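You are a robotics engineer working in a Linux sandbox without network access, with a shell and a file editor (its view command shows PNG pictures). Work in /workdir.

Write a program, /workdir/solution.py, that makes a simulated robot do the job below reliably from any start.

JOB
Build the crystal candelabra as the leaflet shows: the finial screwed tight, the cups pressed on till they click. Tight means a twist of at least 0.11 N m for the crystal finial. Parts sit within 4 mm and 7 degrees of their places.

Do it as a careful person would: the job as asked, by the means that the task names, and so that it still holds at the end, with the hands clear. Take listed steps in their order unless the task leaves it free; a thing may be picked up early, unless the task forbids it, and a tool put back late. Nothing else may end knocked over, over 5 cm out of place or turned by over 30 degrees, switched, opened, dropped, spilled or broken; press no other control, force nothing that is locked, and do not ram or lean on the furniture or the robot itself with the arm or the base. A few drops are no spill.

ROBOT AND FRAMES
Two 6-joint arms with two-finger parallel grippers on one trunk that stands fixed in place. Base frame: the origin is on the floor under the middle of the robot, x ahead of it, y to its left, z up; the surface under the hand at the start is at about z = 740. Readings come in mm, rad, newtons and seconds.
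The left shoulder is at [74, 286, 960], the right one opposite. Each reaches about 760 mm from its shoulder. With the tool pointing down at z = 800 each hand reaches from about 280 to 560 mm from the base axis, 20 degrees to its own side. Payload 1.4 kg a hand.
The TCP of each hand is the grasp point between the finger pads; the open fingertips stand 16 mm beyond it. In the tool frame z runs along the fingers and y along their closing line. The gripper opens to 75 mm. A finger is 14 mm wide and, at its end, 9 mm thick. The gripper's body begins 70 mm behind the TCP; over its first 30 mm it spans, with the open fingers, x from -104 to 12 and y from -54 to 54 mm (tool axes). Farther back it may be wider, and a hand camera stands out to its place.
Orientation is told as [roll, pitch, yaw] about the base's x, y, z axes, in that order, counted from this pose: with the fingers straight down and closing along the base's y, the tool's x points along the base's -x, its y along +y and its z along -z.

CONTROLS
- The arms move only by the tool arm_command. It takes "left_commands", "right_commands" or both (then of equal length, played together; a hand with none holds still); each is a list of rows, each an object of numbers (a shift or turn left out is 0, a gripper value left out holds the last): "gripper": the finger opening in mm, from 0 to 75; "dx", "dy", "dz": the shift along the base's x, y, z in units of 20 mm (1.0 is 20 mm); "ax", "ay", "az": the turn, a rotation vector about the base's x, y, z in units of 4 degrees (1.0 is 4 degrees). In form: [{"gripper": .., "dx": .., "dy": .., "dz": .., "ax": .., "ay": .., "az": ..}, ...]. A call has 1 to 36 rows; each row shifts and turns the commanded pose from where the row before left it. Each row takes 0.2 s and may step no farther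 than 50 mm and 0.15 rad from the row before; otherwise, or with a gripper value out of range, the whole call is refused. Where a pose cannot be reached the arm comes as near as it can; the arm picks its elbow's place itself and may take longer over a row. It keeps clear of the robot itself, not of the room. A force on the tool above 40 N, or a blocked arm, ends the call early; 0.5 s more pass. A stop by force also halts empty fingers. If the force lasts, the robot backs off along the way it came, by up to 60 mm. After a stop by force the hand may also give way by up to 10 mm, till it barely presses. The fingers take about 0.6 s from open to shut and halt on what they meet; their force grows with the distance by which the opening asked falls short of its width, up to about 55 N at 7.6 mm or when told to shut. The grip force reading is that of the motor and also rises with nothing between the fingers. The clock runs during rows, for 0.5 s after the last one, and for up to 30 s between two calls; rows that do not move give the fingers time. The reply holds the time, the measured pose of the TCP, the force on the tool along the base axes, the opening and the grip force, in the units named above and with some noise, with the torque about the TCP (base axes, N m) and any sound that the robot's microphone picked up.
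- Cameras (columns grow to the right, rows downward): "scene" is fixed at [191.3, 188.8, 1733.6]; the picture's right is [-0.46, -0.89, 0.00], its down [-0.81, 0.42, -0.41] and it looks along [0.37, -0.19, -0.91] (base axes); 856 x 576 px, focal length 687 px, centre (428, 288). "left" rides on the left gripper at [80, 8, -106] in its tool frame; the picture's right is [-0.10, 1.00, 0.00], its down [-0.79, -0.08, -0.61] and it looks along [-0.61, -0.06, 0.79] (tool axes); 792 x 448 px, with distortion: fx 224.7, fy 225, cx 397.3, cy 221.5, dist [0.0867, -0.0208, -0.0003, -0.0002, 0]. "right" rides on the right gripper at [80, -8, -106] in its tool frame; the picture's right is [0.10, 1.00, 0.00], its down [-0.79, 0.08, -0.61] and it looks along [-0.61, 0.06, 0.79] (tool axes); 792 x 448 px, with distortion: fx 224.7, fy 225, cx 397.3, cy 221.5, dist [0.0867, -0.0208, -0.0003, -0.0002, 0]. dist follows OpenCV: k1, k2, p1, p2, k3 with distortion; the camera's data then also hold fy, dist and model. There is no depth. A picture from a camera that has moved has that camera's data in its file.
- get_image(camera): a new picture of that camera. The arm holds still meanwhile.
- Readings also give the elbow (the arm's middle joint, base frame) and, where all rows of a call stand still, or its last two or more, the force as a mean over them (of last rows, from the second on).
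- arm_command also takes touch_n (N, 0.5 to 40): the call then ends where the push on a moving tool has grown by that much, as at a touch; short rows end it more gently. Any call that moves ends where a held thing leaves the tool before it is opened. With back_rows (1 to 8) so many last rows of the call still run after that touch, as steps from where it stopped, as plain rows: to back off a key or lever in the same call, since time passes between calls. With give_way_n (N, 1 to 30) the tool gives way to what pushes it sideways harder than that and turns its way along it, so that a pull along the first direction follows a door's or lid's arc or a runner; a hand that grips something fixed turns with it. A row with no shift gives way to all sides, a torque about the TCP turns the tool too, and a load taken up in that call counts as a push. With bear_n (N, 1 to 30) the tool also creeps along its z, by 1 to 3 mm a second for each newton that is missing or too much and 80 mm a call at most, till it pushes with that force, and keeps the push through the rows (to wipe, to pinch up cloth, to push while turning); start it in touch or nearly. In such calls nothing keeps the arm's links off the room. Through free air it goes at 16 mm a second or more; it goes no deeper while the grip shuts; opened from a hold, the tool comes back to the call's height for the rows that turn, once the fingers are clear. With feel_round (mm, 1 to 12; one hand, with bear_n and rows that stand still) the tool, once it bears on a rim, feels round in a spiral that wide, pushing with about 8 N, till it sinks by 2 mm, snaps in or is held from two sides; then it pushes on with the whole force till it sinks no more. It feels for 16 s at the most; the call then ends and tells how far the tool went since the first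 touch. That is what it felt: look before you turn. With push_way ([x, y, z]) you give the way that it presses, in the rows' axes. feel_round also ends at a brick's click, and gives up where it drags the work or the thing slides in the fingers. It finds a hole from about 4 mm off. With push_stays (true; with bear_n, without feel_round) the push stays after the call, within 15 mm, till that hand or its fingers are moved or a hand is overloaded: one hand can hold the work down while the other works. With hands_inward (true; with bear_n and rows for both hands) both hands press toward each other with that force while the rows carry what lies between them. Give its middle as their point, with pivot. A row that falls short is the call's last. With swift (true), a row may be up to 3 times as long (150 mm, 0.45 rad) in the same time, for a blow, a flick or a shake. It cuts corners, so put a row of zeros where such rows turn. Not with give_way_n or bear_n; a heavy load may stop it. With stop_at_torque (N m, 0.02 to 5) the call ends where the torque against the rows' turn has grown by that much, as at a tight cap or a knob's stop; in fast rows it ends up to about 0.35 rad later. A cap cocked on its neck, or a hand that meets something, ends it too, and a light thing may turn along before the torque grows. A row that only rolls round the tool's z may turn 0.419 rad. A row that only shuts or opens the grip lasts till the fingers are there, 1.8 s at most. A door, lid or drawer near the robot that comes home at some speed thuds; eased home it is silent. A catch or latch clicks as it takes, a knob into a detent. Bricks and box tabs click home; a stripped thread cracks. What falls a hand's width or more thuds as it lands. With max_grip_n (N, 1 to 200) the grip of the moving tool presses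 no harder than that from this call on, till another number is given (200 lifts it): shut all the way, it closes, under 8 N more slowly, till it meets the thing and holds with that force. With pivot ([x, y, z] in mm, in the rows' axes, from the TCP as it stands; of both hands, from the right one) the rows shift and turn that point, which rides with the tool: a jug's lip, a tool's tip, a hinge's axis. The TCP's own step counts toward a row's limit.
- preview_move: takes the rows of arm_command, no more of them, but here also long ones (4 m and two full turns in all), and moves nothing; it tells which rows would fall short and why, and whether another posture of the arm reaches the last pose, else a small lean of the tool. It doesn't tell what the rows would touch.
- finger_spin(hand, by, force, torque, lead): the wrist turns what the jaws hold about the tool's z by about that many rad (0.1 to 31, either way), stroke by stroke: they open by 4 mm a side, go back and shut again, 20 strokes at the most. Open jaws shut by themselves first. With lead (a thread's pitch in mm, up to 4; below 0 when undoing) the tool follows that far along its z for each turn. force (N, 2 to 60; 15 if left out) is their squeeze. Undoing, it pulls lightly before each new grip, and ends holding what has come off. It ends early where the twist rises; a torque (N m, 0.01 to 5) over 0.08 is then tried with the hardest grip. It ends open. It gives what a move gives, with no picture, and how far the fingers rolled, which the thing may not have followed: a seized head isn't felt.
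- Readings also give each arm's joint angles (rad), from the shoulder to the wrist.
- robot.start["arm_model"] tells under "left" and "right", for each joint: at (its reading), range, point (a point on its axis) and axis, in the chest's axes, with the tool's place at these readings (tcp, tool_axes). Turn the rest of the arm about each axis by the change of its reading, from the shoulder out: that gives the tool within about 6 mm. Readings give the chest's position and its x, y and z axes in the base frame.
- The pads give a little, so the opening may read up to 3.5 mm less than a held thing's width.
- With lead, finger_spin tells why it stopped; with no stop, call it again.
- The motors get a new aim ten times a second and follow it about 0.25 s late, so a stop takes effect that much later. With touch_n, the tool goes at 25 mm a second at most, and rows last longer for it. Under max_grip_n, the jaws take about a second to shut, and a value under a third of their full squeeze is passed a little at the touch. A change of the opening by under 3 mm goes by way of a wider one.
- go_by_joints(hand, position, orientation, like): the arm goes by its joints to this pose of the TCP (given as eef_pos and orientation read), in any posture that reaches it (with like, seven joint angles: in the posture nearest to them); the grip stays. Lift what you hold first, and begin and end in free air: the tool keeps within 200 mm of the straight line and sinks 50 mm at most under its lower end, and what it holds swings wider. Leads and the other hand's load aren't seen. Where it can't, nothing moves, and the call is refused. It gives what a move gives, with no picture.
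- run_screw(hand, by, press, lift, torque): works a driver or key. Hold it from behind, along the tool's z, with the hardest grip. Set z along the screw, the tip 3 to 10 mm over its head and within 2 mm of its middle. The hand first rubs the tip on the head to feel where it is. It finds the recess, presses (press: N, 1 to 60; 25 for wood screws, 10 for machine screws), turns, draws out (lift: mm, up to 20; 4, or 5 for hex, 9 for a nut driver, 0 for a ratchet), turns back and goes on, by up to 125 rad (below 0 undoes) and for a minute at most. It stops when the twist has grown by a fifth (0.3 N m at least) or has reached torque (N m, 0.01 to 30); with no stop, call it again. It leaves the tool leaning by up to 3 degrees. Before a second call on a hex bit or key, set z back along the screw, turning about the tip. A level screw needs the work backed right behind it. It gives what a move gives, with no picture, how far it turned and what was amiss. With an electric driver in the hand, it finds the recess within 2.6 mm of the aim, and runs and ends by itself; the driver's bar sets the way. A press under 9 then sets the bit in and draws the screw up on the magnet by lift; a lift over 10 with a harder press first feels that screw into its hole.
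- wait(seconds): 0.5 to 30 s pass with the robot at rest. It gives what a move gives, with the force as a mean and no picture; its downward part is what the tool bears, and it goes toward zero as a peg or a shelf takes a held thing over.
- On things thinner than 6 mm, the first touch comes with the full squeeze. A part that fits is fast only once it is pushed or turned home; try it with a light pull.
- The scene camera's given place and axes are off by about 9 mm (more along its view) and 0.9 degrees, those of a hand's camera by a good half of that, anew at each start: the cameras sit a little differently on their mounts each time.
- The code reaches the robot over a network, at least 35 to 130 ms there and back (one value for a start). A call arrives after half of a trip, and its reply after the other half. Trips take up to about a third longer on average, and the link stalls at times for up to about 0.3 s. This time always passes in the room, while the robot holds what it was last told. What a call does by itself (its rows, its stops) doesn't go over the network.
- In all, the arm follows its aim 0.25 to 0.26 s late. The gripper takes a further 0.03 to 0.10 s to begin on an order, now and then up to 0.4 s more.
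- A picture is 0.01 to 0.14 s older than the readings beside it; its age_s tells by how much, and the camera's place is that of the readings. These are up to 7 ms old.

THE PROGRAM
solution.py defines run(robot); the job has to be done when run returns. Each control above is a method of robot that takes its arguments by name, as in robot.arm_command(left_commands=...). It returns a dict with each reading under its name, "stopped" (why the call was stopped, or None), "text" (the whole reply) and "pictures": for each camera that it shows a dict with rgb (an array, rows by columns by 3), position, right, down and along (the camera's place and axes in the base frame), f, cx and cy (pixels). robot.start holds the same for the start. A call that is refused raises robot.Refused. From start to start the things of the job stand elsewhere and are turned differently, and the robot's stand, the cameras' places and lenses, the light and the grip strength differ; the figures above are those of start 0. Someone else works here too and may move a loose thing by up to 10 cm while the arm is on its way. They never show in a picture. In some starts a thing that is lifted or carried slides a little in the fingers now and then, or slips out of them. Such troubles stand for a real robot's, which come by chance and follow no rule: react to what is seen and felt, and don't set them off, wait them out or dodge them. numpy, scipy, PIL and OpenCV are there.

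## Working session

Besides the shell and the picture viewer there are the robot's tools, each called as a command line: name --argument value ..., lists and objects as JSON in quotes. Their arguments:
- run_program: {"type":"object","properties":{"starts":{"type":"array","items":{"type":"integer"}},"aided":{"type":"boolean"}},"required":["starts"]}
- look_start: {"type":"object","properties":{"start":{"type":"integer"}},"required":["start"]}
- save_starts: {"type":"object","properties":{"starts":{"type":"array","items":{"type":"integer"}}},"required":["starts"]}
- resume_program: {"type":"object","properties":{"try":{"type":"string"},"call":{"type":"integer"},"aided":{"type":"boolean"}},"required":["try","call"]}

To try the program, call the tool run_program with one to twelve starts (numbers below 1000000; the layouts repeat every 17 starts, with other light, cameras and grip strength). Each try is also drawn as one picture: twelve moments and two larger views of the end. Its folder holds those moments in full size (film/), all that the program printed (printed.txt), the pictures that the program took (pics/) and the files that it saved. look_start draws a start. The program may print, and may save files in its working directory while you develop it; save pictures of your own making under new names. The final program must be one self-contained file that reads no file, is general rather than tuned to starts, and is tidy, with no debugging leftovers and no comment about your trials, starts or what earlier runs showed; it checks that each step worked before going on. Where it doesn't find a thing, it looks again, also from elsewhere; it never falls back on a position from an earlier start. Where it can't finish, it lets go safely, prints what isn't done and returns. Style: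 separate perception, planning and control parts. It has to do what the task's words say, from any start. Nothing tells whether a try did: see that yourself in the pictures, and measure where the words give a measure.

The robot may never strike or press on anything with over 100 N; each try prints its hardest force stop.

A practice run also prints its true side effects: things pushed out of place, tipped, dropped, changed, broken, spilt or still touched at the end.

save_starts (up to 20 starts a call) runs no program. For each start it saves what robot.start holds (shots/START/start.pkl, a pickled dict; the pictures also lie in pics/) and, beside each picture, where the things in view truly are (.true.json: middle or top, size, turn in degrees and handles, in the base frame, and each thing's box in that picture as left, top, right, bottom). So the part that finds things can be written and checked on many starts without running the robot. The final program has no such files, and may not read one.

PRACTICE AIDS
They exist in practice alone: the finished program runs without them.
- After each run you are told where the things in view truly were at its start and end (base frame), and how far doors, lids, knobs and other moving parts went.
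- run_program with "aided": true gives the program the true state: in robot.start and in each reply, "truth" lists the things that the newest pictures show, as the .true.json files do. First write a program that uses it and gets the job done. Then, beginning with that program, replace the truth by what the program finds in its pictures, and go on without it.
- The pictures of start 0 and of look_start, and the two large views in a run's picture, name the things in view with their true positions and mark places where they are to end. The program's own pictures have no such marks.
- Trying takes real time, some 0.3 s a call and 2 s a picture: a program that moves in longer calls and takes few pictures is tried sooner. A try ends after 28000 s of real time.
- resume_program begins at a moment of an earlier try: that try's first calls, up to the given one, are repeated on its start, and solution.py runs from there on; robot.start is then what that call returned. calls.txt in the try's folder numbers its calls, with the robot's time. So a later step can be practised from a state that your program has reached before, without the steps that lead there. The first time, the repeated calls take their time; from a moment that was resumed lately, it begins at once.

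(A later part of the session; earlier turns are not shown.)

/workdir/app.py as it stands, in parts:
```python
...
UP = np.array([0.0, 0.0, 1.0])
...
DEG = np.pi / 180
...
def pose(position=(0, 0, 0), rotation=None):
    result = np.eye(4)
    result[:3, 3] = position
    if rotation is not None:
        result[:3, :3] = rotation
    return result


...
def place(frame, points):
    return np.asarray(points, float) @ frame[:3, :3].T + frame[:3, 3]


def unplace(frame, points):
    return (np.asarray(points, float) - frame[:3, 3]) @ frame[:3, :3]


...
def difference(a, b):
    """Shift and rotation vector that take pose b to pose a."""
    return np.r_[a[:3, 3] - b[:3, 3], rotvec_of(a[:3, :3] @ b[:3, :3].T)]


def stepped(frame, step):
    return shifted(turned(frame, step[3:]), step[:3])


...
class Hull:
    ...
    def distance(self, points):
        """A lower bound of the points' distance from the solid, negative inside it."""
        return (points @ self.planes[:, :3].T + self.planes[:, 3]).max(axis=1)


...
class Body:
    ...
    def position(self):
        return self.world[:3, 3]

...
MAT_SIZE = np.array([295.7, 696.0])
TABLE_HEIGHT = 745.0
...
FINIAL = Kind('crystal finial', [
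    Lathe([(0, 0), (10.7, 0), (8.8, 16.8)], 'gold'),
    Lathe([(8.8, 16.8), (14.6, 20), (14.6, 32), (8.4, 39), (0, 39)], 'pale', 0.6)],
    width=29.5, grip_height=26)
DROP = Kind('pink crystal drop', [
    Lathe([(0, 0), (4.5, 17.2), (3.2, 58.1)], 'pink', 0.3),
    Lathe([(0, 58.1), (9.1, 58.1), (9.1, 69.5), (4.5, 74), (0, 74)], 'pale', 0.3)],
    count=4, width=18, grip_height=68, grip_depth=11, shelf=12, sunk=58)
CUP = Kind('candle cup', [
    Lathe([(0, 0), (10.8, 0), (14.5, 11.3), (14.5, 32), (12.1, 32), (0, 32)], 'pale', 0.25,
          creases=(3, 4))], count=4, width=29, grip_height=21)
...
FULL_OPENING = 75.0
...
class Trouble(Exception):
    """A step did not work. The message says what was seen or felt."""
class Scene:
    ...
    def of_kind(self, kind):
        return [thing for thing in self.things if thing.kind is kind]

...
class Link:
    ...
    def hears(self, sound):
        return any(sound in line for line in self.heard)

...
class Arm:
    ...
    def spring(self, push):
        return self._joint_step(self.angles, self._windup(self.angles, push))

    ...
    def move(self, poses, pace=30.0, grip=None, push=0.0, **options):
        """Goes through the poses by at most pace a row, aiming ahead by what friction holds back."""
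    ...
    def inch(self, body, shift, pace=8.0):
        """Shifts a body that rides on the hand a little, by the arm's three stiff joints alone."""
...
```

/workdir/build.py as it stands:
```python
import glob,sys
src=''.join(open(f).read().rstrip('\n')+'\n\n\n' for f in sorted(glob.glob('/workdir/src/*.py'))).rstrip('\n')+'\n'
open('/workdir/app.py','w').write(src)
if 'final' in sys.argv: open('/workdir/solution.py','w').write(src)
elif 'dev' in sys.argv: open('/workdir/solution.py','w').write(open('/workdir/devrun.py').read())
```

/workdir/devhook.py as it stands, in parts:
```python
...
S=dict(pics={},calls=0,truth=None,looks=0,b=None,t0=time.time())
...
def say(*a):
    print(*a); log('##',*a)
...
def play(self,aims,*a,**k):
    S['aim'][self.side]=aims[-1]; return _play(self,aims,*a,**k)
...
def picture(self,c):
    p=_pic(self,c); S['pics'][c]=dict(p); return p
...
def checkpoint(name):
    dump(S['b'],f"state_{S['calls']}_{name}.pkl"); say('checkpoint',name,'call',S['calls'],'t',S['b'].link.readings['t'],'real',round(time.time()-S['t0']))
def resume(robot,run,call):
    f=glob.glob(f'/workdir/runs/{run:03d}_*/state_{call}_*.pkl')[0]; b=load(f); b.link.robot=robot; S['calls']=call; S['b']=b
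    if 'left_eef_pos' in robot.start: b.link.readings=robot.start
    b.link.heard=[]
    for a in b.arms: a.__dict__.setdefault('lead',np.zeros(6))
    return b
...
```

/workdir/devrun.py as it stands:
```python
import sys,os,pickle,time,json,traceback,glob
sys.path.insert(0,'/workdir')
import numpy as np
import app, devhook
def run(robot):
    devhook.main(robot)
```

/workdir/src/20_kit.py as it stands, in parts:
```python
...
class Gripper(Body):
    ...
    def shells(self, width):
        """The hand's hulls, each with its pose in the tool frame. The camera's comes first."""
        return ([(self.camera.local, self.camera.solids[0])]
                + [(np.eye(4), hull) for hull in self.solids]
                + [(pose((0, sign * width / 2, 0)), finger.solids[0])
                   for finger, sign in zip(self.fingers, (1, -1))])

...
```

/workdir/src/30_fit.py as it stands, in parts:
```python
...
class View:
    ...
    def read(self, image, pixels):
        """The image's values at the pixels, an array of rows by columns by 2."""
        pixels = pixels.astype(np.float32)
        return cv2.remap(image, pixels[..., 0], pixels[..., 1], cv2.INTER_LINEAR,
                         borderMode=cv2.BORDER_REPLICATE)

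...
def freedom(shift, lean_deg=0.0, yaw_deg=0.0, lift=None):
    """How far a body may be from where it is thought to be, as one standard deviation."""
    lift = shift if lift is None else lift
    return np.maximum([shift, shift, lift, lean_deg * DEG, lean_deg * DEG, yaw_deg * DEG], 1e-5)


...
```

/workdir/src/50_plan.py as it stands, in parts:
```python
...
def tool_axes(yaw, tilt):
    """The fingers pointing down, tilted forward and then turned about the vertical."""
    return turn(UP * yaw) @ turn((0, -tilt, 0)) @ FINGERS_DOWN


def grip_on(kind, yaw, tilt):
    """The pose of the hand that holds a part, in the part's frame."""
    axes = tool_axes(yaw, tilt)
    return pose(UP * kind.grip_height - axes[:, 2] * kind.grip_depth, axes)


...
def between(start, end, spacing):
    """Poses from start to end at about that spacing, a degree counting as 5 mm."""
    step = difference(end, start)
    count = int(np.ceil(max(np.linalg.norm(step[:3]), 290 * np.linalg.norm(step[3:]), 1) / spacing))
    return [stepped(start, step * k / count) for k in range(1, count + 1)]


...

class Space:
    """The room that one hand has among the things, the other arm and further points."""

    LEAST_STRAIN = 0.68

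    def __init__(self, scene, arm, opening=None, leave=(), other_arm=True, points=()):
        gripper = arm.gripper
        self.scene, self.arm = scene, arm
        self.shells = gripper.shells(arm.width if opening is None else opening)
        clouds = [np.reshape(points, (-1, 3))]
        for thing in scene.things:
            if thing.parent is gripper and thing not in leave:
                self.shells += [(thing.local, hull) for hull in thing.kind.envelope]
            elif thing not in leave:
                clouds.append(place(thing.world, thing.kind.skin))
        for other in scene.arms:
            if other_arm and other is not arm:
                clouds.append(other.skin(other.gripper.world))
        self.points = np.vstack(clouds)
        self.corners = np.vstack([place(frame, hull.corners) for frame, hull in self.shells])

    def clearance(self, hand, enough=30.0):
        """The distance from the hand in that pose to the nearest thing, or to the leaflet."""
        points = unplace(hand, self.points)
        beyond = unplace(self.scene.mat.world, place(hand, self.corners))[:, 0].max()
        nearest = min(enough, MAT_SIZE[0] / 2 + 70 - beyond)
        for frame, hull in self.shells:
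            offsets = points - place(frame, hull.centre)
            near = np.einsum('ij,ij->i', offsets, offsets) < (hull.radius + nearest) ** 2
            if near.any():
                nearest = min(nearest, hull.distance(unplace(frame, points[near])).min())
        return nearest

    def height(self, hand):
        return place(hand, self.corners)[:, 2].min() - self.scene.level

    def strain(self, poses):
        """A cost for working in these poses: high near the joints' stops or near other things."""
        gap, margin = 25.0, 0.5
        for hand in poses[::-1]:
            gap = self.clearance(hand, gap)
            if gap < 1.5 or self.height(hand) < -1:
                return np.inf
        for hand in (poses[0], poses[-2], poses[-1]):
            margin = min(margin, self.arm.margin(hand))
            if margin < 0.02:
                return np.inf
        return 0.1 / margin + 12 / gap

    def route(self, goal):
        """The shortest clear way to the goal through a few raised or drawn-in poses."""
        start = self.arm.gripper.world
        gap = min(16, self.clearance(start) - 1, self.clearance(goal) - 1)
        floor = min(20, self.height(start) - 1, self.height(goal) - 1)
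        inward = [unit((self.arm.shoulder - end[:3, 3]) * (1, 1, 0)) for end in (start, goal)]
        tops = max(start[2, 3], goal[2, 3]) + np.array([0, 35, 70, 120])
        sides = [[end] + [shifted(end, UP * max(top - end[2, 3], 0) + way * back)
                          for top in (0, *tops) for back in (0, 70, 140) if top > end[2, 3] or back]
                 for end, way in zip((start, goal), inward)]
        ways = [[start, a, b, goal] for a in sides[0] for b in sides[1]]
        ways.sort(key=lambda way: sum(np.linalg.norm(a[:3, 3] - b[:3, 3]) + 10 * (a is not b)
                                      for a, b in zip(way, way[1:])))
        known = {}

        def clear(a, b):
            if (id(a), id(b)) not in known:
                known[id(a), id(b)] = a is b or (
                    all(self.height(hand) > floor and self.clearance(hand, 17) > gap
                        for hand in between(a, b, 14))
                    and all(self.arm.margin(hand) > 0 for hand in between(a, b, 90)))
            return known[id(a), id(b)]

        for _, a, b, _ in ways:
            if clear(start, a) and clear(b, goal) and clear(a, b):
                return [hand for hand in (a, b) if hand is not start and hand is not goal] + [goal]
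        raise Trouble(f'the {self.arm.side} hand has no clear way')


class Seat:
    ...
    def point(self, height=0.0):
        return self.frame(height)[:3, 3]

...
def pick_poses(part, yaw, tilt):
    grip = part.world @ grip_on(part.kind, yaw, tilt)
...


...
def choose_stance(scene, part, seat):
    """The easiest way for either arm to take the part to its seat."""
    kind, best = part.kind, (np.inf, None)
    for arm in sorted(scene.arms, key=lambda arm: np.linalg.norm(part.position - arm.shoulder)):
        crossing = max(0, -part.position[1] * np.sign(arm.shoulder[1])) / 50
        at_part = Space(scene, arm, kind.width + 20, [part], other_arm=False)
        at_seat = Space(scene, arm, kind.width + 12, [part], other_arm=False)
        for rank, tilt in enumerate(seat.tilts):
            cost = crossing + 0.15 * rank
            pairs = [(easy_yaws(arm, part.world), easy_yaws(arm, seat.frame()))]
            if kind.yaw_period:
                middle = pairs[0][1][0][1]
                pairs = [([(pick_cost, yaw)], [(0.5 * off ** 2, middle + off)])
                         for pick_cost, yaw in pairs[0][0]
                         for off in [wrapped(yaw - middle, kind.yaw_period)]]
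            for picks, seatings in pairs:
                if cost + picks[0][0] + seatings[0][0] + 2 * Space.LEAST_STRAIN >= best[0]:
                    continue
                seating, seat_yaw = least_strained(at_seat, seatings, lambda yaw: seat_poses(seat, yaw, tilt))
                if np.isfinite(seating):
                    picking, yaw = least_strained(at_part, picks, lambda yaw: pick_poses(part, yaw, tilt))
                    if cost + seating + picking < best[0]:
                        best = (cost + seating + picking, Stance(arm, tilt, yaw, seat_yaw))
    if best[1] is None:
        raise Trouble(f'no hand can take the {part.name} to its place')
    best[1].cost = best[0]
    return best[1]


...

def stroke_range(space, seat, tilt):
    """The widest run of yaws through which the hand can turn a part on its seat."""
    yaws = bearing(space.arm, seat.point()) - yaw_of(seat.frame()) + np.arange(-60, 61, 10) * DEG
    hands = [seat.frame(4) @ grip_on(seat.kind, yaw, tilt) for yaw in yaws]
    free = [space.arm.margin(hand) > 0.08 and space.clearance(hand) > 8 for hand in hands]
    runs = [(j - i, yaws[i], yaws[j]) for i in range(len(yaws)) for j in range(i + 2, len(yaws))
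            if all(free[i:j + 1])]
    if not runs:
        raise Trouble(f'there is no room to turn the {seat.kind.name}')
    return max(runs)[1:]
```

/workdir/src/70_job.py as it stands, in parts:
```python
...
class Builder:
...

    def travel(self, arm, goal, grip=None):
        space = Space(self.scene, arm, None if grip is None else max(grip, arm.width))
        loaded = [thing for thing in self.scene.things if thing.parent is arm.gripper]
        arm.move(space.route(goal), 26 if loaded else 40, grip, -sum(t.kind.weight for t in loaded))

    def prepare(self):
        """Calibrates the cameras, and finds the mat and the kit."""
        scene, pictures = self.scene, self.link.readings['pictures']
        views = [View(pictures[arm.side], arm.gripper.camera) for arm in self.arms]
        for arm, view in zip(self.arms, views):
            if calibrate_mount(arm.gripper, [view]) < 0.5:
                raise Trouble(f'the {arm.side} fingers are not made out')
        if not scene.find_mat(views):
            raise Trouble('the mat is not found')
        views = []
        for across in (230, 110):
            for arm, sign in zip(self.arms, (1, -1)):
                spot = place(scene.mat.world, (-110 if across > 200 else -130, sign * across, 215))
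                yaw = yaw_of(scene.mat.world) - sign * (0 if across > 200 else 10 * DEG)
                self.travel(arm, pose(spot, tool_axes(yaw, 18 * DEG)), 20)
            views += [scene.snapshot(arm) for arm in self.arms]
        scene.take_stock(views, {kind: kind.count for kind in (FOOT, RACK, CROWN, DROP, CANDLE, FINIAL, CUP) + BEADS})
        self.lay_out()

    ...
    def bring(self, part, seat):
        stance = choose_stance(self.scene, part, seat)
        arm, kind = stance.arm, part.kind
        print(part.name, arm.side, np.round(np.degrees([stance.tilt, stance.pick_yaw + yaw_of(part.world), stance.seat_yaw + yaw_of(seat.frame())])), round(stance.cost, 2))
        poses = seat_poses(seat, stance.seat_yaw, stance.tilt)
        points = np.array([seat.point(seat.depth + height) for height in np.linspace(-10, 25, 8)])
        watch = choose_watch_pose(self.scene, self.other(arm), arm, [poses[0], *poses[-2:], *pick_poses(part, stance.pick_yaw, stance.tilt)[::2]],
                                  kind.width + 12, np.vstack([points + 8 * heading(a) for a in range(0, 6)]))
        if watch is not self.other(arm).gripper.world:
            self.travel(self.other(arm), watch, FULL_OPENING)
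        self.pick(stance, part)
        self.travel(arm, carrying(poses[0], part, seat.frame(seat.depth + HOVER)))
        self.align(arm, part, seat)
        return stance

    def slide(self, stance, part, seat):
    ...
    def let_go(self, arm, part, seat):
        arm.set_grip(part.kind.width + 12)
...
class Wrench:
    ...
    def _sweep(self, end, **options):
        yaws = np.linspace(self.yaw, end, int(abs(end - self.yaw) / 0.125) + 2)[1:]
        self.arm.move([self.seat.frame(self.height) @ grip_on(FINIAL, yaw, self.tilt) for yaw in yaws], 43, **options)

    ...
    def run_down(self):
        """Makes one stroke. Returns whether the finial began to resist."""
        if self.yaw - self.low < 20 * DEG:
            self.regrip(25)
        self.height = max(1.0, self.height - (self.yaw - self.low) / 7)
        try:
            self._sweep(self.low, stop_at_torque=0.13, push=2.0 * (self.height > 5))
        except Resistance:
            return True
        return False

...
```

```bash
cd /workdir; cut -c1-230 runs/019_start0/dev.log | tail -95
```

```text
200 t423.4 r n20 d[  2.3  -4.3  -0.6   0.5   0.7 120. ] at[495.1  -6.9 944.9] lag[ 0.1  2.1  0.6  0.  -0.3  3.1] F[-3.8, -1.0, -1.1] T[0.02, -0.02, 0.0] w43.6 g0.1   
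201 t425.1 r n1 d[0. 0. 0. 0. 0. 0.] at[496.1  -6.  943.5] lag[ 1.1  3.  -0.8 -0.1 -0.1  3.4] F[-7.8, -2.4, -0.2] T[0.16, -0.33, -0.04] w28.9 g22.0 {'max_grip_n': 25}  
202 t432.2 r n20 d[  -2.3    4.3    0.6   -0.2   -1.  -119.9] at[493.7  -3.2 944.7] lag[ 1.1  1.4 -0.2  0.7  0.3  3.6] F[-3.2, -2.8, 0.1] T[0.09, -0.07, 0.02] w28.9 g20.5 {'stop_at_torque': 0.13}  
203 t433.3 r n1 d[0. 0. 0. 0. 0. 0.] at[493.5  -3.1 944.8] lag[ 0.9  1.5 -0.1  0.6  0.3  3.7] F[-2.1, -1.4, -0.8] T[0.07, 0.03, 0.01] w43.9 g0.1   
204 t438.1 r n20 d[  2.3  -4.3  -0.6   0.5   0.7 120. ] at[494.9  -5.4 944.9] lag[-0.1  3.6  0.6  0.1 -0.3  3.3] F[2.8, 1.6, 0.6] T[0.03, 0.06, -0.01] w43.9 g0.0   
205 t439.8 r n1 d[0. 0. 0. 0. 0. 0.] at[496.9  -5.6 943.9] lag[ 1.9  3.4 -0.4  0.  -0.4  3.7] F[-2.1, -0.5, -0.2] T[-0.01, -0.12, 0.03] w28.4 g21.8 {'max_grip_n': 25}  
206 t446.6 r n20 d[  -2.3    4.3    0.6   -0.2   -1.  -119.9] at[495.   -3.9 945.3] lag[ 2.4  0.7  0.4  0.3 -0.3  3.9] F[0.4, -1.7, -0.2] T[-0.21, 0.2, 0.04] w28.3 g25.8 {'stop_at_torque': 0.13}  
207 t447.6 r n1 d[0. 0. 0. 0. 0. 0.] at[494.2  -3.5 945.2] lag[ 1.6  1.1  0.3  0.  -0.2  3.7] F[-2.3, -2.2, -0.9] T[0.02, 0.0, 0.05] w44.1 g0.0   
208 t452.6 r n20 d[  2.3  -4.3  -0.6   0.5   0.7 120. ] at[495.8  -6.6 944.1] lag[ 0.8  2.3 -0.2 -0.  -0.1  3.3] F[-6.9, -2.5, -2.2] T[0.0, -0.03, -0.02] w44.1 g0.1   
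209 t454.2 r n1 d[0. 0. 0. 0. 0. 0.] at[496.8  -6.1 943.6] lag[ 1.8  2.8 -0.7  0.2 -0.2  3.3] F[2.5, 0.9, 2.4] T[-0.05, 0.2, 0.01] w29.4 g21.6 {'max_grip_n': 25}  
210 t458.9 r n20 d[  -2.3    4.3    0.6   -0.2   -1.  -119.9] at[495.1  -3.9 944.3] lag[ 2.5  0.7 -0.6  0.5  0.8 19.8] F[1.0, 1.4, 1.1] T[-0.02, 0.01, -0.06] w29.4 g21.6 {'stop_at_torque': 0.13} stopped in row 18 (right hand): the
  LOOK 1 cpu1.9 l q0.71/634 d[ 0.5 -0.1 -0.4  0.2 -0.1  0.2]
     foot 0.62/60 moved[ 0.2 -0.3 -0.   0.3  0.1 -0. ] +-[0.3 0.8 0.  0.2 0.2 0. ] at[495.3  -9.  746.7] lean0.3 [([496.0, -5.0, 838.0], -91.0, 0)]
     crown 0.71/238 moved[-0.2  0.8 -1.1 -0.5  0.1 -0.5] +-[0.2 0.3 0.2 0.2 0.2 0.2] at[495.6  -8.9 870.1] lean0.2 err[-0.8  0.6 -0.9] true[497.0, -5.0, 894.0] tilt0 yaw-90.0
212 t462.1 r n1 d[0. 0. 0. 0. 0. 0.] at[495.2  -4.2 943.4] lag[ 0.1 -0.3 -0.9 -0.3  0.   0.4] F[2.2, 0.4, -0.2] T[-0.01, 0.02, -0.03] w43.5 g0.0   
213 t466.1 r n16 d[  0.3  -6.5  -0.    0.8  -0.4 100.2] at[494.   -9.6 945.5] lag[-1.4  0.8  1.2 -0.  -0.2  0.6] F[0.2, 0.8, 0.0] T[-0.01, 0.01, -0.03] w43.5 g0.1   
214 t467.9 r n1 d[0. 0. 0. 0. 0. 0.] at[496.9  -8.5 945.2] lag[ 1.5  1.9  0.9  0.1 -0.8  0.8] F[1.0, 1.1, 1.1] T[-0.08, 0.16, 0.04] w28.5 g32.8 {'max_grip_n': 40}  
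215 t469.4 r n4 d[ -0.6  -0.3   0.    0.   -0.  -14. ] at[496.1  -7.8 945.7] lag[ 1.3  3.   1.4  0.5 -1.1  2.7] F[3.4, 0.2, 1.8] T[-0.1, -0.06, 0.29] w28.5 g33.3   
  LOOK 2 cpu1.9 l q0.71/648 d[ 0.3 -0.6  0.4  0.   0.  -0. ]
     foot 0.58/60 moved[ 0.3 -0.1 -0.  -0.   0.   0. ] +-[0.3 0.7 0.  0.2 0.2 0. ] at[495.5  -9.  746.7] lean0.3 [([496.0, -5.0, 838.0], -91.0, 0)]
     crown 0.71/235 moved[-0.1 -0.2  0.6  0.2  0.2 -0.5] +-[0.2 0.3 0.2 0.2 0.2 0.2] at[495.8  -9.1 870.6] lean0.4 err[ 0.2  0.4 -0.3] true[496.0, -5.0, 894.0] tilt0 yaw-91.0
## cinch 82 -0.7 0.29 28.5
217 t472.3 r n1 d[-0.1  0.   0.  -0.  -0.  -3.5] at[495.6  -7.9 945.4] lag[ 0.9  2.8  1.1  0.5 -1.   3. ] F[2.1, 0.5, 1.2] T[-0.1, -0.14, 0.29] w28.5 g32.9   
  LOOK 3 cpu0.8 l q0.72/643 d[ 0.  -0.1  0.1 -0.  -0.  -0. ]
     foot 0.58/60 moved[-0.2 -0.3 -0.  -0.1 -0.   0. ] +-[0.3 0.7 0.  0.2 0.1 0. ] at[495.3  -9.4 746.7] lean0.2 [([496.0, -6.0, 838.0], -93.0, 0)]
     crown 0.72/234 moved[-0.  -0.   0.1  0.1 -0.  -1.3] +-[0.2 0.3 0.2 0.2 0.2 0.2] at[495.5  -9.3 870.7] lean0.3 err[ 0.1  0.4 -0.2] true[496.0, -6.0, 894.0] tilt0 yaw-92.0
## cinch 79 -2.0 0.29 28.5
219 t474.2 r n1 d[-0.1  0.1  0.   0.  -0.  -3.5] at[495.2  -7.9 945.8] lag[ 0.7  2.8  1.5  0.4 -1.1  3.1] F[6.5, 2.0, 2.2] T[-0.07, 0.1, 0.6] w28.5 g33.0   
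  LOOK 4 cpu0.6 l q0.72/642 d[-0.1 -0.1  0.1  0.  -0.   0. ]
     foot 0.61/60 moved[-0.3 -0.1 -0.  -0.1 -0.   0. ] +-[0.3 0.7 0.  0.2 0.1 0. ] at[495.1  -9.5 746.7] lean0.1 [([496.0, -6.0, 838.0], -94.0, 0)]
     crown 0.71/232 moved[ 0.  -0.1  0.1  0.2 -0.  -1.4] +-[0.2 0.3 0.2 0.2 0.2 0.2] at[495.1  -9.3 870.8] lean0.3 err[ 0.1  0.3 -0.1] true[496.0, -6.0, 894.0] tilt0 yaw-93.0
## cinch 75 -3.4 0.6 28.5
221 t476.1 r n1 d[0. 0. 0. 0. 0. 0.] at[494.2  -9.6 942.9] lag[-0.3  1.1 -1.4  0.  -0.   1.4] F[1.3, 0.9, 0.5] T[0.03, -0.03, 0.0] w41.3 g0.0   
222 t478.0 r n6 d[ -8.  -28.7  38.6   0.3  -0.3   1.5] at[485.2 -37.6 977.6] lag[-1.3  1.8 -5.2 -0.5  0.8  0.7] F[-0.7, 0.1, -1.6] T[0.02, -0.08, -0.03] w41.3 g0.0   
  LOOK 5 cpu1.5 l q0.72/650 d[ 0.1 -0.  -0.1  0.  -0.   0. ] r q0.75/655 d[-1.1  0.2 -1.5 -0.1  0.1 -0.1]
     foot 0.59/60 0.86/17 moved[ 0.1  0.1 -0.  -0.1  0.   0. ] +-[0.3 0.6 0.  0.1 0.1 0. ] at[495.1  -9.5 746.7] lean0.1 [([496.0, -6.0, 838.0], -94.0, 0)]
     crystal finial 0.75/36 0.74/63 moved[-0.2  0.5 -1.2  0.   0.2 -0. ] +-[0.4 0.7 0.3 0.4 0.4 0. ] at[495.2  -9.2 914.5] lean0.3 err[ 0.   0.3 -0.7] true[496.0, -6.0, 936.0] tilt0 yaw151.0
     crown 0.71/233 0.73/435 moved[ 0.3 -0.1 -0.1  0.1 -0.1  0.1] +-[0.2 0.3 0.2 0.2 0.1 0.1] at[495.5  -9.3 870.7] lean0.2 err[ 0.3  0.3 -0.2] true[496.0, -6.0, 894.0] tilt0 yaw-93.0
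## checkpoint finial call 224 t 478.0 real 594
## pink crystal drop right [40. 77. 35.] 6.17
225 t485.1 l n8 d[-68.3   4.7  23.4  -2.9  -1.   46. ] at[448.3 146.  989.4] lag[ 1.1  2.3  0.5  0.2  0.1 -0. ] F[2.3, -0.8, 1.5] T[-0.02, 0.05, -0.08] w74.8 g0.1   
226 t487.4 r n8 d[  48.5 -116.1  -70.7   -0.5   -1.     3.1] at[ 533.8 -154.5  913.9] lag[-1.2  1.   1.7 -0.3  0.2  0.7] F[2.3, -0.5, 0.4] T[0.0, 0.07, -0.01] w38.4 g0.1   
  LOOK 6 cpu0.8 r q0.71/849 d[ 0.6 -1.3  1.2  0.1 -0.  -0.1]
     pink crystal drop 0.74/27 moved[ 0.8 -0.4 -0.   0.   0.   0. ] +-[0.3 0.4 0.  0.  0.  0. ] at[ 535.5 -152.7  758.7] lean0.0 err[1.3 0.9 0. ] true[535.0, -150.0, 797.0] tilt0 yaw-90.0
228 t490.9 r n9 d[ -1.3  -0.1 -81.1  -0.2   1.    0. ] at[ 534.2 -154.5  835.5] lag[ 0.5  1.1  4.4 -0.1 -0.1  0.7] F[0.7, -1.2, 0.7] T[0.01, 0.01, -0.03] w38.4 g0.0   
229 t492.9 r n1 d[0. 0. 0. 0. 0. 0.] at[ 533.6 -154.   833.5] lag[-0.1  1.6  2.4  0.1 -0.1  0.6] F[1.6, 0.4, 0.8] T[0.03, 0.03, 0.04] w16.6 g32.7 {'max_grip_n': 40.0}  
230 t496.0 r n12 d[-1.   2.7 91.2  0.1 -0.4  0.6] at[ 532.3 -153.4  916.6] lag[-0.4 -0.6 -5.7 -0.3  0.9  0.5] F[0.0, -0.7, -1.1] T[-0.02, -0.02, 0.01] w16.6 g33.0   
231 t499.6 r n14 d[  7.3 188.5  68.9   0.   -0.4 -43.4] at[538.6  36.9 992.6] lag[-1.4  1.2  1.4  0.1  0.2  0.8] F[-4.1, -4.0, -2.6] T[0.02, -0.08, 0.02] w16.6 g32.7   
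  LOOK 7 cpu1.5 l q0.73/706 d[-0.6  0.5 -0.1  0.1 -0.   0.2] r q0.80/404 d[-0.9 -0.4 -0.7  0.1 -0.1  0.1]
     foot 0.61/58 0.00/0 moved[-0.3  0.3  0.   0.1 -0.  -0. ] +-[0.3 0.6 0.  0.1 0.1 0. ] at[494.8  -9.1 746.7] lean0.2 [([496.0, -6.0, 838.0], -94.0, 0)]
     pink crystal drop 0.77/30 0.80/66 moved[ 0.7  0.9 -0.6  0.2  0.2 -0. ] +-[0.4 0.3 0.3 0.4 0.5 0. ] at[542.3  38.1 914.8] lean0.8 err[-0.6  1.  -0.9] true[544.0, 40.0, 954.0] tilt1 yaw-132.0
     crown 0.74/260 0.77/178 moved[-0.2 -0.1  0.2 -0.2 -0.   0.1] +-[0.2 0.2 0.2 0.2 0.1 0.1] at[494.9  -9.1 871. ] lean0.1 err[0.1 0.2 0. ] true[496.0, -6.0, 894.0] tilt0 yaw-93.0
234 t502.5 r n1 d[-0.9 -4.3 -1.9 -0.5 -0.5  0.7] at[537.   33.7 982.4] lag[-2.   2.3 -6.9 -0.3  1.2  0.8] F[2.7, 2.5, 1.5] T[-0.01, 0.08, 0.01] w16.6 g33.1   
235 t503.5 r n1 d[ 1.5 -2.3  1.4  0.1 -0.1 -0.3] at[538.4  32.1 986.7] lag[-2.1  3.  -4.  -0.2  0.6  1. ] F[6.1, 4.8, 2.1] T[0.01, 0.04, -0.03] w16.6 g32.8   
236 t504.6 r n2 d[-2.3  2.9 -9.5 -0.6  0.9  0.4] at[537.6  32.8 983.6] lag[-0.6  0.9  2.4  0.2  0.   0.6] F[-2.5, -2.5, -1.5] T[0.04, -0.03, 0.0] w16.6 g33.3   
  LOOK 8 cpu1.1 l q0.73/697 d[-0.2  0.2  0.  -0.  -0.   0. ] r q0.75/476 d[-0.6  0.6  0.1 -0.  -0.1  0. ]
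     foot 0.61/58 0.00/0 moved[-0.1  0.3  0.   0.  -0.1 -0. ] +-[0.3 0.5 0.  0.1 0.1 0. ] at[494.8  -8.9 746.7] lean0.2 [([496.0, -6.0, 838.0], -94.0, 0)]
     pink crystal drop 0.73/29 0.82/54 moved[-0.1  0.1 -0.1  0.1  0.1 -0. ] +-[0.3 0.3 0.2 0.3 0.3 0. ] at[540.4  33.4 905.7] lean0.1 err[-0.3  0.7 -1. ] true[542.0, 36.0, 945.0] tilt0 yaw-132.0
     crown 0.74/252 0.71/240 moved[ 0.1 -0.   0.1 -0.   0.  -0. ] +-[0.2 0.2 0.2 0.2 0.1 0.1] at[494.9  -9.  871. ] lean0.0 err[0.2 0.2 0.1] true[496.0, -6.0, 894.0] tilt0 yaw-93.0
239 t507.0 r n1 d[ 1.9 -2.8  0.  -0.   0.  -0.3] at[537.8  31.8 981.4] lag[-2.2  2.7  0.2  0.1  0.   0.9] F[-1.4, -1.1, -0.3] T[-0.01, -0.02, -0.01] w16.6 g33.3   
## aligned [-0.2 -0.4  1.5] 0.18665639657625885
240 t508.3 r n3 d[ 2.2  1.8 -6.  -0.2  0.2  0. ] at[539.6  32.7 976.1] lag[-2.6  1.8  1.   0.2  0.2  0.9] F[-5.0, -3.6, -1.7] T[-0.01, -0.05, -0.01] w16.6 g32.9   
## entered -3.89327174026581
241 t510.2 r n6 d[ -3.9   2.5 -21.7   0.8  -0.9   0.9] at[536.8  33.4 948.6] lag[-1.5  0.  -4.9 -0.4  0.7  0.4] F[1.1, 0.6, 0.4] T[-0.04, 0.04, -0.01] w16.6 g32.3   
## slid -1.4900310447256437
242 t512.2 r n7 d[  1.4  -1.9 -28.2  -0.1   0.2   0.5] at[538.2  32.2 924.3] lag[-1.6  0.7 -1.  -0.1  0.1  0.5] F[0.9, 0.2, 0.3] T[0.02, -0.01, -0.02] w16.6 g33.0   
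## slid 0.3283894735331514
243 t513.3 r n1 d[0. 0. 0. 0. 0. 0.] at[537.8  31.9 924.3] lag[-2.   0.4 -1.  -0.3  0.3  0.8] F[-2.2, -1.5, -1.1] T[0.05, -0.01, -0.03] w30.4 g0.0   
244 t514.9 r n5 d[-27.4 -20.   33.9  -0.6   0.7   0.9] at[513.   14.  956.7] lag[ 0.6  2.5 -2.5 -0.1  0.3  0.6] F[2.1, 1.1, 0.4] T[0.02, -0.01, -0.03] w30.4 g0.0   
  LOOK 9 cpu1.6 l q0.73/673 d[-0.1 -0.1  0.1  0.   0.  -0. ] r q0.77/754 d[-0.5  0.5 -0.5 -0.1 -0.1  0.1]
     foot 0.63/58 0.85/11 moved[-0.  -0.4  0.  -0.   0.1 -0. ] +-[0.3 0.3 0.  0.1 0.1 0. ] at[494.7  -9.2 746.7] lean0.2 [([496.0, -6.0, 838.0], -94.0, 0)]
     pink crystal drop 0.66/21 0.00/0 moved[-0.4 -0.  -0.4  0.  -0.1  0. ] +-[1.  1.1 0.8 0.4 0.4 0. ] at[540.4  32.5 843.7] lean0.1 err[-0.4 -0.  -1. ] true[542.0, 36.0, 883.0] tilt0 yaw-130.0
     crown 0.75/248 0.76/514 moved[ 0.   0.   0.1  0.1 -0.1  0.1] +-[0.2 0.2 0.1 0.1 0.1 0.1] at[495.   -9.3 871.1] lean0.1 err[0.2 0.2 0.2] true[496.0, -6.0, 894.0] tilt0 yaw-93.0
## checkpoint drop call 246 t 514.9 real 642
## pink crystal drop right [ 35. -13.  27.] 5.18
247 t520.9 l n6 d[ 56.3 -57.7  -4.9   1.5   0.7 -28.1] at[503.4  93.9 987.9] lag[-0.1  7.9  3.8  0.6 -0.4  0.8] F[-5.6, 2.7, -1.9] T[-0.13, -0.18, -0.06] w74.8 g0.1   
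## Traceback (most recent call last):
  File "/workdir/devhook.py", line 97, in main
    try: g['go'](Spy(robot))
         ~~~~~~~^^^^^^^^^^^^
  File "<string>", line 15, in go
  File "/workdir/app.py", line 1571, in bring
    self.pick(stance, part)
    ~~~~~~~~~^^^^^^^^^^^^^^
  File "/workdir/app.py", line 1525, in pick
    self.travel(arm, pick_poses(part, stance.pick_yaw, stance.tilt)[0], kind.width + 20)
    ~~~~~~~~~~~^^^^^^^^^^^^^^^^^^^^^^^^^^^^^^^^^^^^^^^^^^^^^^^^^^^^^^^^^^^^^^^^^^^^^^^^^
  File "/workdir/app.py", line 1486, in travel
    arm.move(space.route(goal), 26 if loaded else 40, grip, -sum(t.kind.weight for t in loaded))
             ~~~~~~~~~~~^^^^^^
  File "/workdir/app.py", line 1147, in route
    raise Trouble(f'the {self.arm.side} hand has no clear way')
app.Trouble: the right hand has no clear way

## checkpoint end call 247 t 520.9 real 648
```

View /workdir/runs/019_start0/film.png

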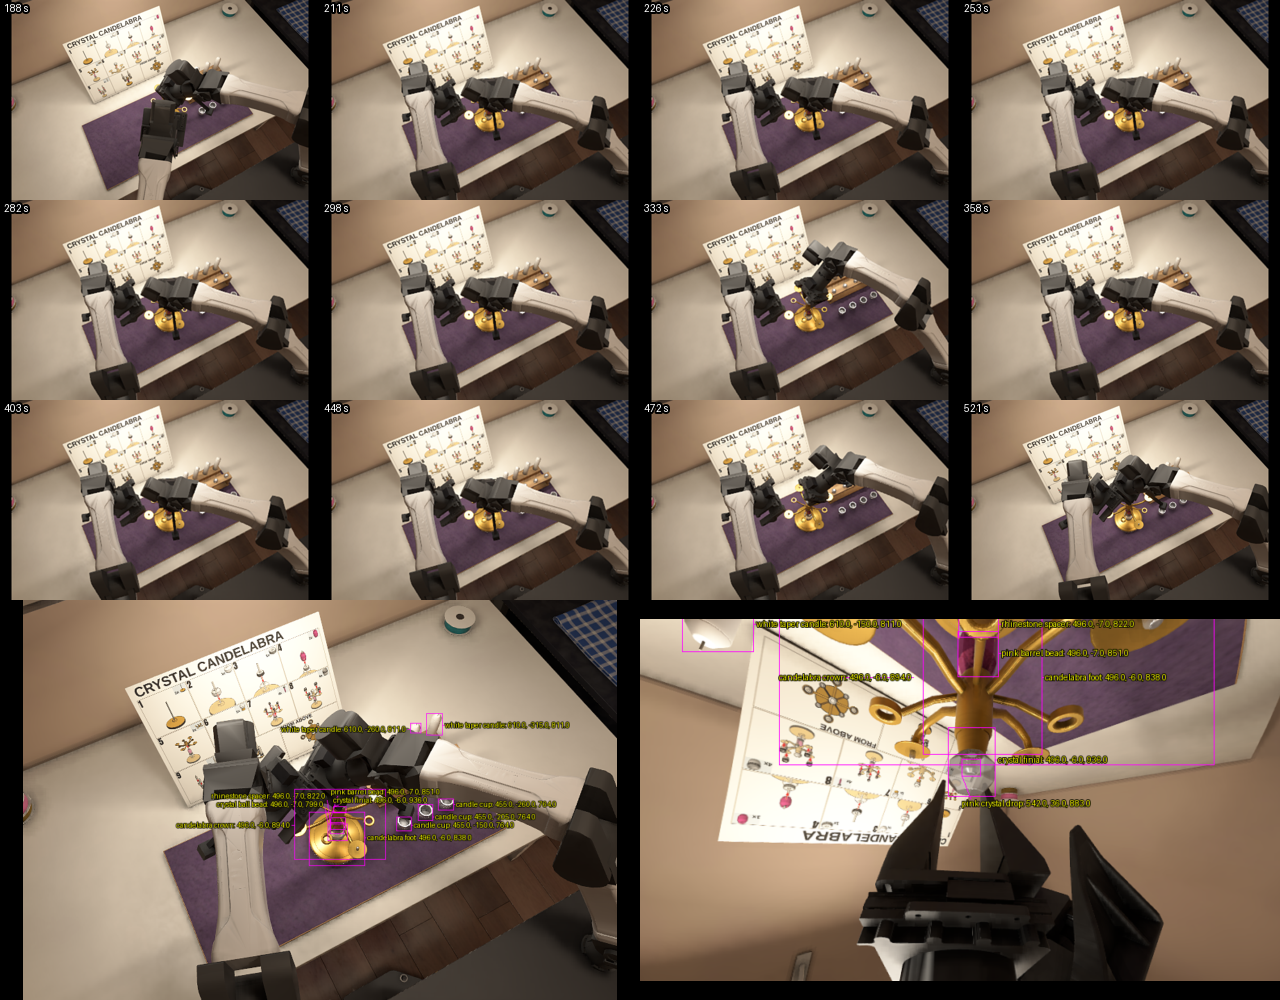

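```bash
cd /workdir; python3 - <<'E'
p='src/50_plan.py'; s=open(p).read()
old=s[s.index("class Space:"):s.index("    def height(self, hand)")]
new='''class Space:
    """The room that one hand has among the things, the other arm and further points.

    Whatever lies close to the rest, the spot on which a part is taken or set, is left out.
    """

    LEAST_STRAIN, ARM_GAP = 0.68, 12.0

    def __init__(self, scene, arm, opening=None, leave=(), other_arm=True, points=(), rest=None):
        gripper = arm.gripper
        self.scene, self.arm = scene, arm
        self.shells = gripper.shells(arm.width if opening is None else opening)
        clouds = [np.reshape(points, (-1, 3))]
        for thing in scene.things:
            if thing.parent is gripper and thing not in leave:
                self.shells += [(thing.local, hull) for hull in thing.kind.envelope]
            elif thing not in leave:
                clouds.append(place(thing.world, thing.kind.skin))
        self.points = np.vstack(clouds)
        if rest is not None:
            offsets = self.points - rest
            self.points = self.points[(np.hypot(*offsets[:, :2].T) > 32) | (np.abs(offsets[:, 2] + 7) > 9)]
        self.pads = np.zeros(len(self.points))
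        for other in scene.arms:
            if other_arm and other is not arm:
                skin = other.skin(other.gripper.world)
                self.points = np.vstack([self.points, skin])
                self.pads = np.r_[self.pads, np.full(len(skin), self.ARM_GAP)]
        self.corners = np.vstack([place(frame, hull.corners) for frame, hull in self.shells])

    def clearance(self, hand, enough=30.0):
        """The distance from the hand in that pose to the nearest thing, or to the leaflet."""
        points = unplace(hand, self.points)
        beyond = unplace(self.scene.mat.world, place(hand, self.corners))[:, 0].max()
        nearest = min(enough, MAT_SIZE[0] / 2 + 70 - beyond)
        for frame, hull in self.shells:
            offsets = points - place(frame, hull.centre)
            near = np.einsum('ij,ij->i', offsets, offsets) < (hull.radius + nearest + self.ARM_GAP) ** 2
            if near.any():
                nearest = min(nearest, (hull.distance(unplace(frame, points[near])) - self.pads[near]).min())
        return nearest

'''
s=s.replace(old,new)
s=s.replace('''        gap = min(16, self.clearance(start) - 1, self.clearance(goal) - 1)
''','''        if self.clearance(goal) < 0:
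            raise Trouble(f'the place for the {self.arm.side} hand is not free')
        gap = min(16, self.clearance(start) - 1, self.clearance(goal) - 1)
''')
s=s.replace('''        at_part = Space(scene, arm, kind.width + 20, [part], other_arm=False)
        at_seat = Space(scene, arm, kind.width + 12, [part], other_arm=False)
''','''        ledge = UP * kind.sunk * (kind is DROP)
        at_part = Space(scene, arm, kind.width + 20, [part], False, rest=part.position + ledge)
        at_seat = Space(scene, arm, kind.width + 12, [part], False, rest=seat.point() + ledge)
''')
s=s.replace('''def stroke_range(''','''def park_pose(arm):
    """A pose high on the arm's own side, clear of all the work."""
    side = np.sign(arm.shoulder[1])
    return pose((340, 270 * side, TABLE_HEIGHT + 260), tool_axes(-20 * DEG * side, 25 * DEG))


def stroke_range(''')
open(p,'w').write(s)
p='src/70_job.py'; s=open(p).read()
old=s[s.index("    def travel("):s.index("    def prepare")]
new='''    def travel(self, arm, goal, grip=None, ask_way=True):
        """Moves the hand through free air, once the other one has made way if need be."""
        if grip is None and np.abs(difference(goal, arm.gripper.world) / freedom(3, 1.5, 1.5)).max() < 1:
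            return
        try:
            way = Space(self.scene, arm, None if grip is None else max(grip, arm.width)).route(goal)
        except Trouble:
            if not ask_way:
                raise
            self.travel(self.other(arm), park_pose(self.other(arm)), ask_way=False)
            return self.travel(arm, goal, grip, False)
        loaded = [thing for thing in self.scene.things if thing.parent is arm.gripper]
        arm.move(way, 26 if loaded else 40, grip, -sum(t.kind.weight for t in loaded))

'''
s=s.replace(old,new)
s=s.replace('''        if watch is not self.other(arm).gripper.world:
            self.travel(self.other(arm), watch, FULL_OPENING)
''','''        self.travel(arm, pick_poses(part, stance.pick_yaw, stance.tilt)[0], kind.width + 20)
        self.travel(self.other(arm), watch, FULL_OPENING if self.other(arm).width < 70 else None)
''')
s=s.replace('''        self.travel(arm, pick_poses(part, stance.pick_yaw, stance.tilt)[0], kind.width + 20)
        outlines''','''        self.travel(arm, pick_poses(part, stance.pick_yaw, stance.tilt)[0])
        outlines''')
s=s.replace("np.abs(difference(goal, arm.gripper.world) / freedom(3, 1.5, 1.5))","np.abs(difference(goal, arm.gripper.world) / freedom(8, 2, 2))")
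s=s.replace('''        yaws = np.linspace(self.yaw, end, int(abs(end - self.yaw) / 0.125) + 2)[1:]
        self.arm.move([self.seat.frame(self.height) @ grip_on(FINIAL, yaw, self.tilt) for yaw in yaws], 43, **options)''','''        yaws = np.linspace(self.yaw, end, int(abs(end - self.yaw) / 0.135) + 2)[1:]
        self.arm.move([self.seat.frame(self.height) @ grip_on(FINIAL, yaw, self.tilt) for yaw in yaws], 43, **options)''')
s=s.replace('''            self._sweep(self.low, stop_at_torque=0.13, push=2.0 * (self.height > 5))''','''            self._sweep(self.low, push=2.0 * (self.height > 5), **({'stop_at_torque': 0.13} if self.height < 1.3 else {}))''')
open(p,'w').write(s)
E
cat > plan.py <<'E'
from devhook import *
def go(robot):
    b=resume(robot,19,246)
    def nxt(kind):
        seat=max([s for s in b.seats if s.kind is kind and s.part is None],key=lambda s:np.linalg.norm(s.point()[:2]))
        return min([t for t in b.scene.of_kind(kind) if t.parent is None],key=lambda t:np.linalg.norm(t.position[:2])),seat
    for k in range(3):
        part,seat=nxt(DROP)
        st=b.bring(part,seat); b.slide(st,part,seat); b.let_go(st.arm,part,seat); checkpoint('drop')
    part,seat=nxt(CUP); st=b.bring(part,seat); checkpoint('cupover'); arm=st.arm
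    arm.inch(part, seat.point(0) - part.position, 3)
    base=arm.aim
    for F in range(1,15):
        arm.play(between(arm.aim,stepped(base,arm.spring(F)),8)); b.link.picture(b.other(arm).side)
        T=S['truth']; f=[t for t in T if 'foot' in t['name']][0]; c=max([t for t in T if 'cup' in t['name']],key=lambda t:t['centre'][2])
        say(F,(unplace(seat.frame(),part.position)),arm.read('contact_force'),f['centre'],f['tilt'],c['centre'],c['tilt'],b.link.heard)
        if b.link.hears('click') or f['tilt']>1: break
    arm.play(between(arm.aim,base,8)); b.let_go(arm,part,seat); checkpoint('cup')
E
python3 build.py dev
```

```text
(no output)
```

resume_program --try "019_start0" --call 246 --aided true

```text
start 0: the program ran to its end; ended at 579 s after 38 calls; force stops 0; side effects: cand drop2 is still touched; picture: runs/020_start0/film.png
truly, at the start (base frame, mm): candelabra foot middle [495.0, -5.0, 838.0], turned -90.0 degrees; crystal ball bead middle [390.0, 295.0, 765.0], turned -90.0 degrees; rhinestone spacer middle [390.0, 220.0, 754.0], turned -90.0 degrees; pink barrel bead middle [390.0, 150.0, 770.0], turned -90.0 degrees; candelabra crown middle [540.0, 230.0, 770.0], turned -45.0 degrees; pink crystal drop middle [535.0, -150.0, 797.0], turned -90.0 degrees; white taper candle middle [610.0, -150.0, 811.0], turned -90.0 degrees; pink crystal drop middle [535.0, -205.0, 797.0], turned -90.0 degrees; white taper candle middle [610.0, -205.0, 811.0], turned -90.0 degrees; pink crystal drop middle [535.0, -260.0, 797.0], turned -90.0 degrees; white taper candle middle [610.0, -260.0, 811.0], turned -90.0 degrees; pink crystal drop middle [535.0, -315.0, 797.0], turned -90.0 degrees; white taper candle middle [610.0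, -315.0, 811.0], turned -90.0 degrees; crystal finial middle [383.0, -230.0, 767.0], turned 180.0 degrees; candle cup middle [455.0, -150.0, 764.0], turned 180.0 degrees; candle cup middle [455.0, -205.0, 764.0], turned 180.0 degrees
truly, at the end (base frame, mm): candelabra foot middle [494.0, -5.0, 838.0], turned -96.0 degrees; crystal ball bead middle [494.0, -5.0, 799.0], turned -117.0 degrees; rhinestone spacer middle [494.0, -5.0, 822.0], turned -87.0 degrees; pink barrel bead middle [494.0, -5.0, 851.0], turned -126.0 degrees; candelabra crown middle [494.0, -4.0, 894.0], turned -95.0 degrees; pink crystal drop middle [541.0, 36.0, 883.0], turned -130.0 degrees; white taper candle middle [609.0, -150.0, 811.0], turned -90.0 degrees; pink crystal drop middle [533.0, -50.0, 883.0], turned -33.0 degrees; white taper candle middle [609.0, -205.0, 811.0], turned -90.0 degrees; pink crystal drop middle [456.0, 45.0, 938.0], turned -64.0 degrees; white taper candle middle [609.0, -260.0, 811.0], turned -90.0 degrees; pink crystal drop middle [535.0, -315.0, 797.0], turned -90.0 degrees; white taper candle middle [610.0, -315.0, 811.0], turned -90.0 degrees; crystal finial middle [494.0, -5.0, 936.0], turned 149.0 degrees; candle cup middle [455.0, -150.0, 764.0], turned 180.0 degrees; candle cup middle [455.0, -205.0, 764.0], turned 180.0 degrees
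pink crystal drop right [35. -1. 51.] 2.2
aligned [0.2 0.1 1.6] 0.41904372234040377
entered -5.057156586978152
slid -2.9211865907535604
slid -2.6604077179813332
checkpoint drop call 268 t 549.6 real 44
pink crystal drop right [35.  5. 29.] 2.03
aligned [-0.4  0.1  1.9] 0.5093753673413094
entered -2.4351019559204232
Traceback (most recent call last):
  File "/workdir/devhook.py", line 97, in main
    try: g['go'](Spy(robot))
         ~~~~~~~^^^^^^^^^^^^
  File "<string>", line 9, in go
  File "/workdir/app.py", line 1608, in slide
    raise Trouble(f'the {part.name} does not enter')
app.Trouble: the pink crystal drop does not enter

checkpoint end call 284 t 578.9 real 81
```

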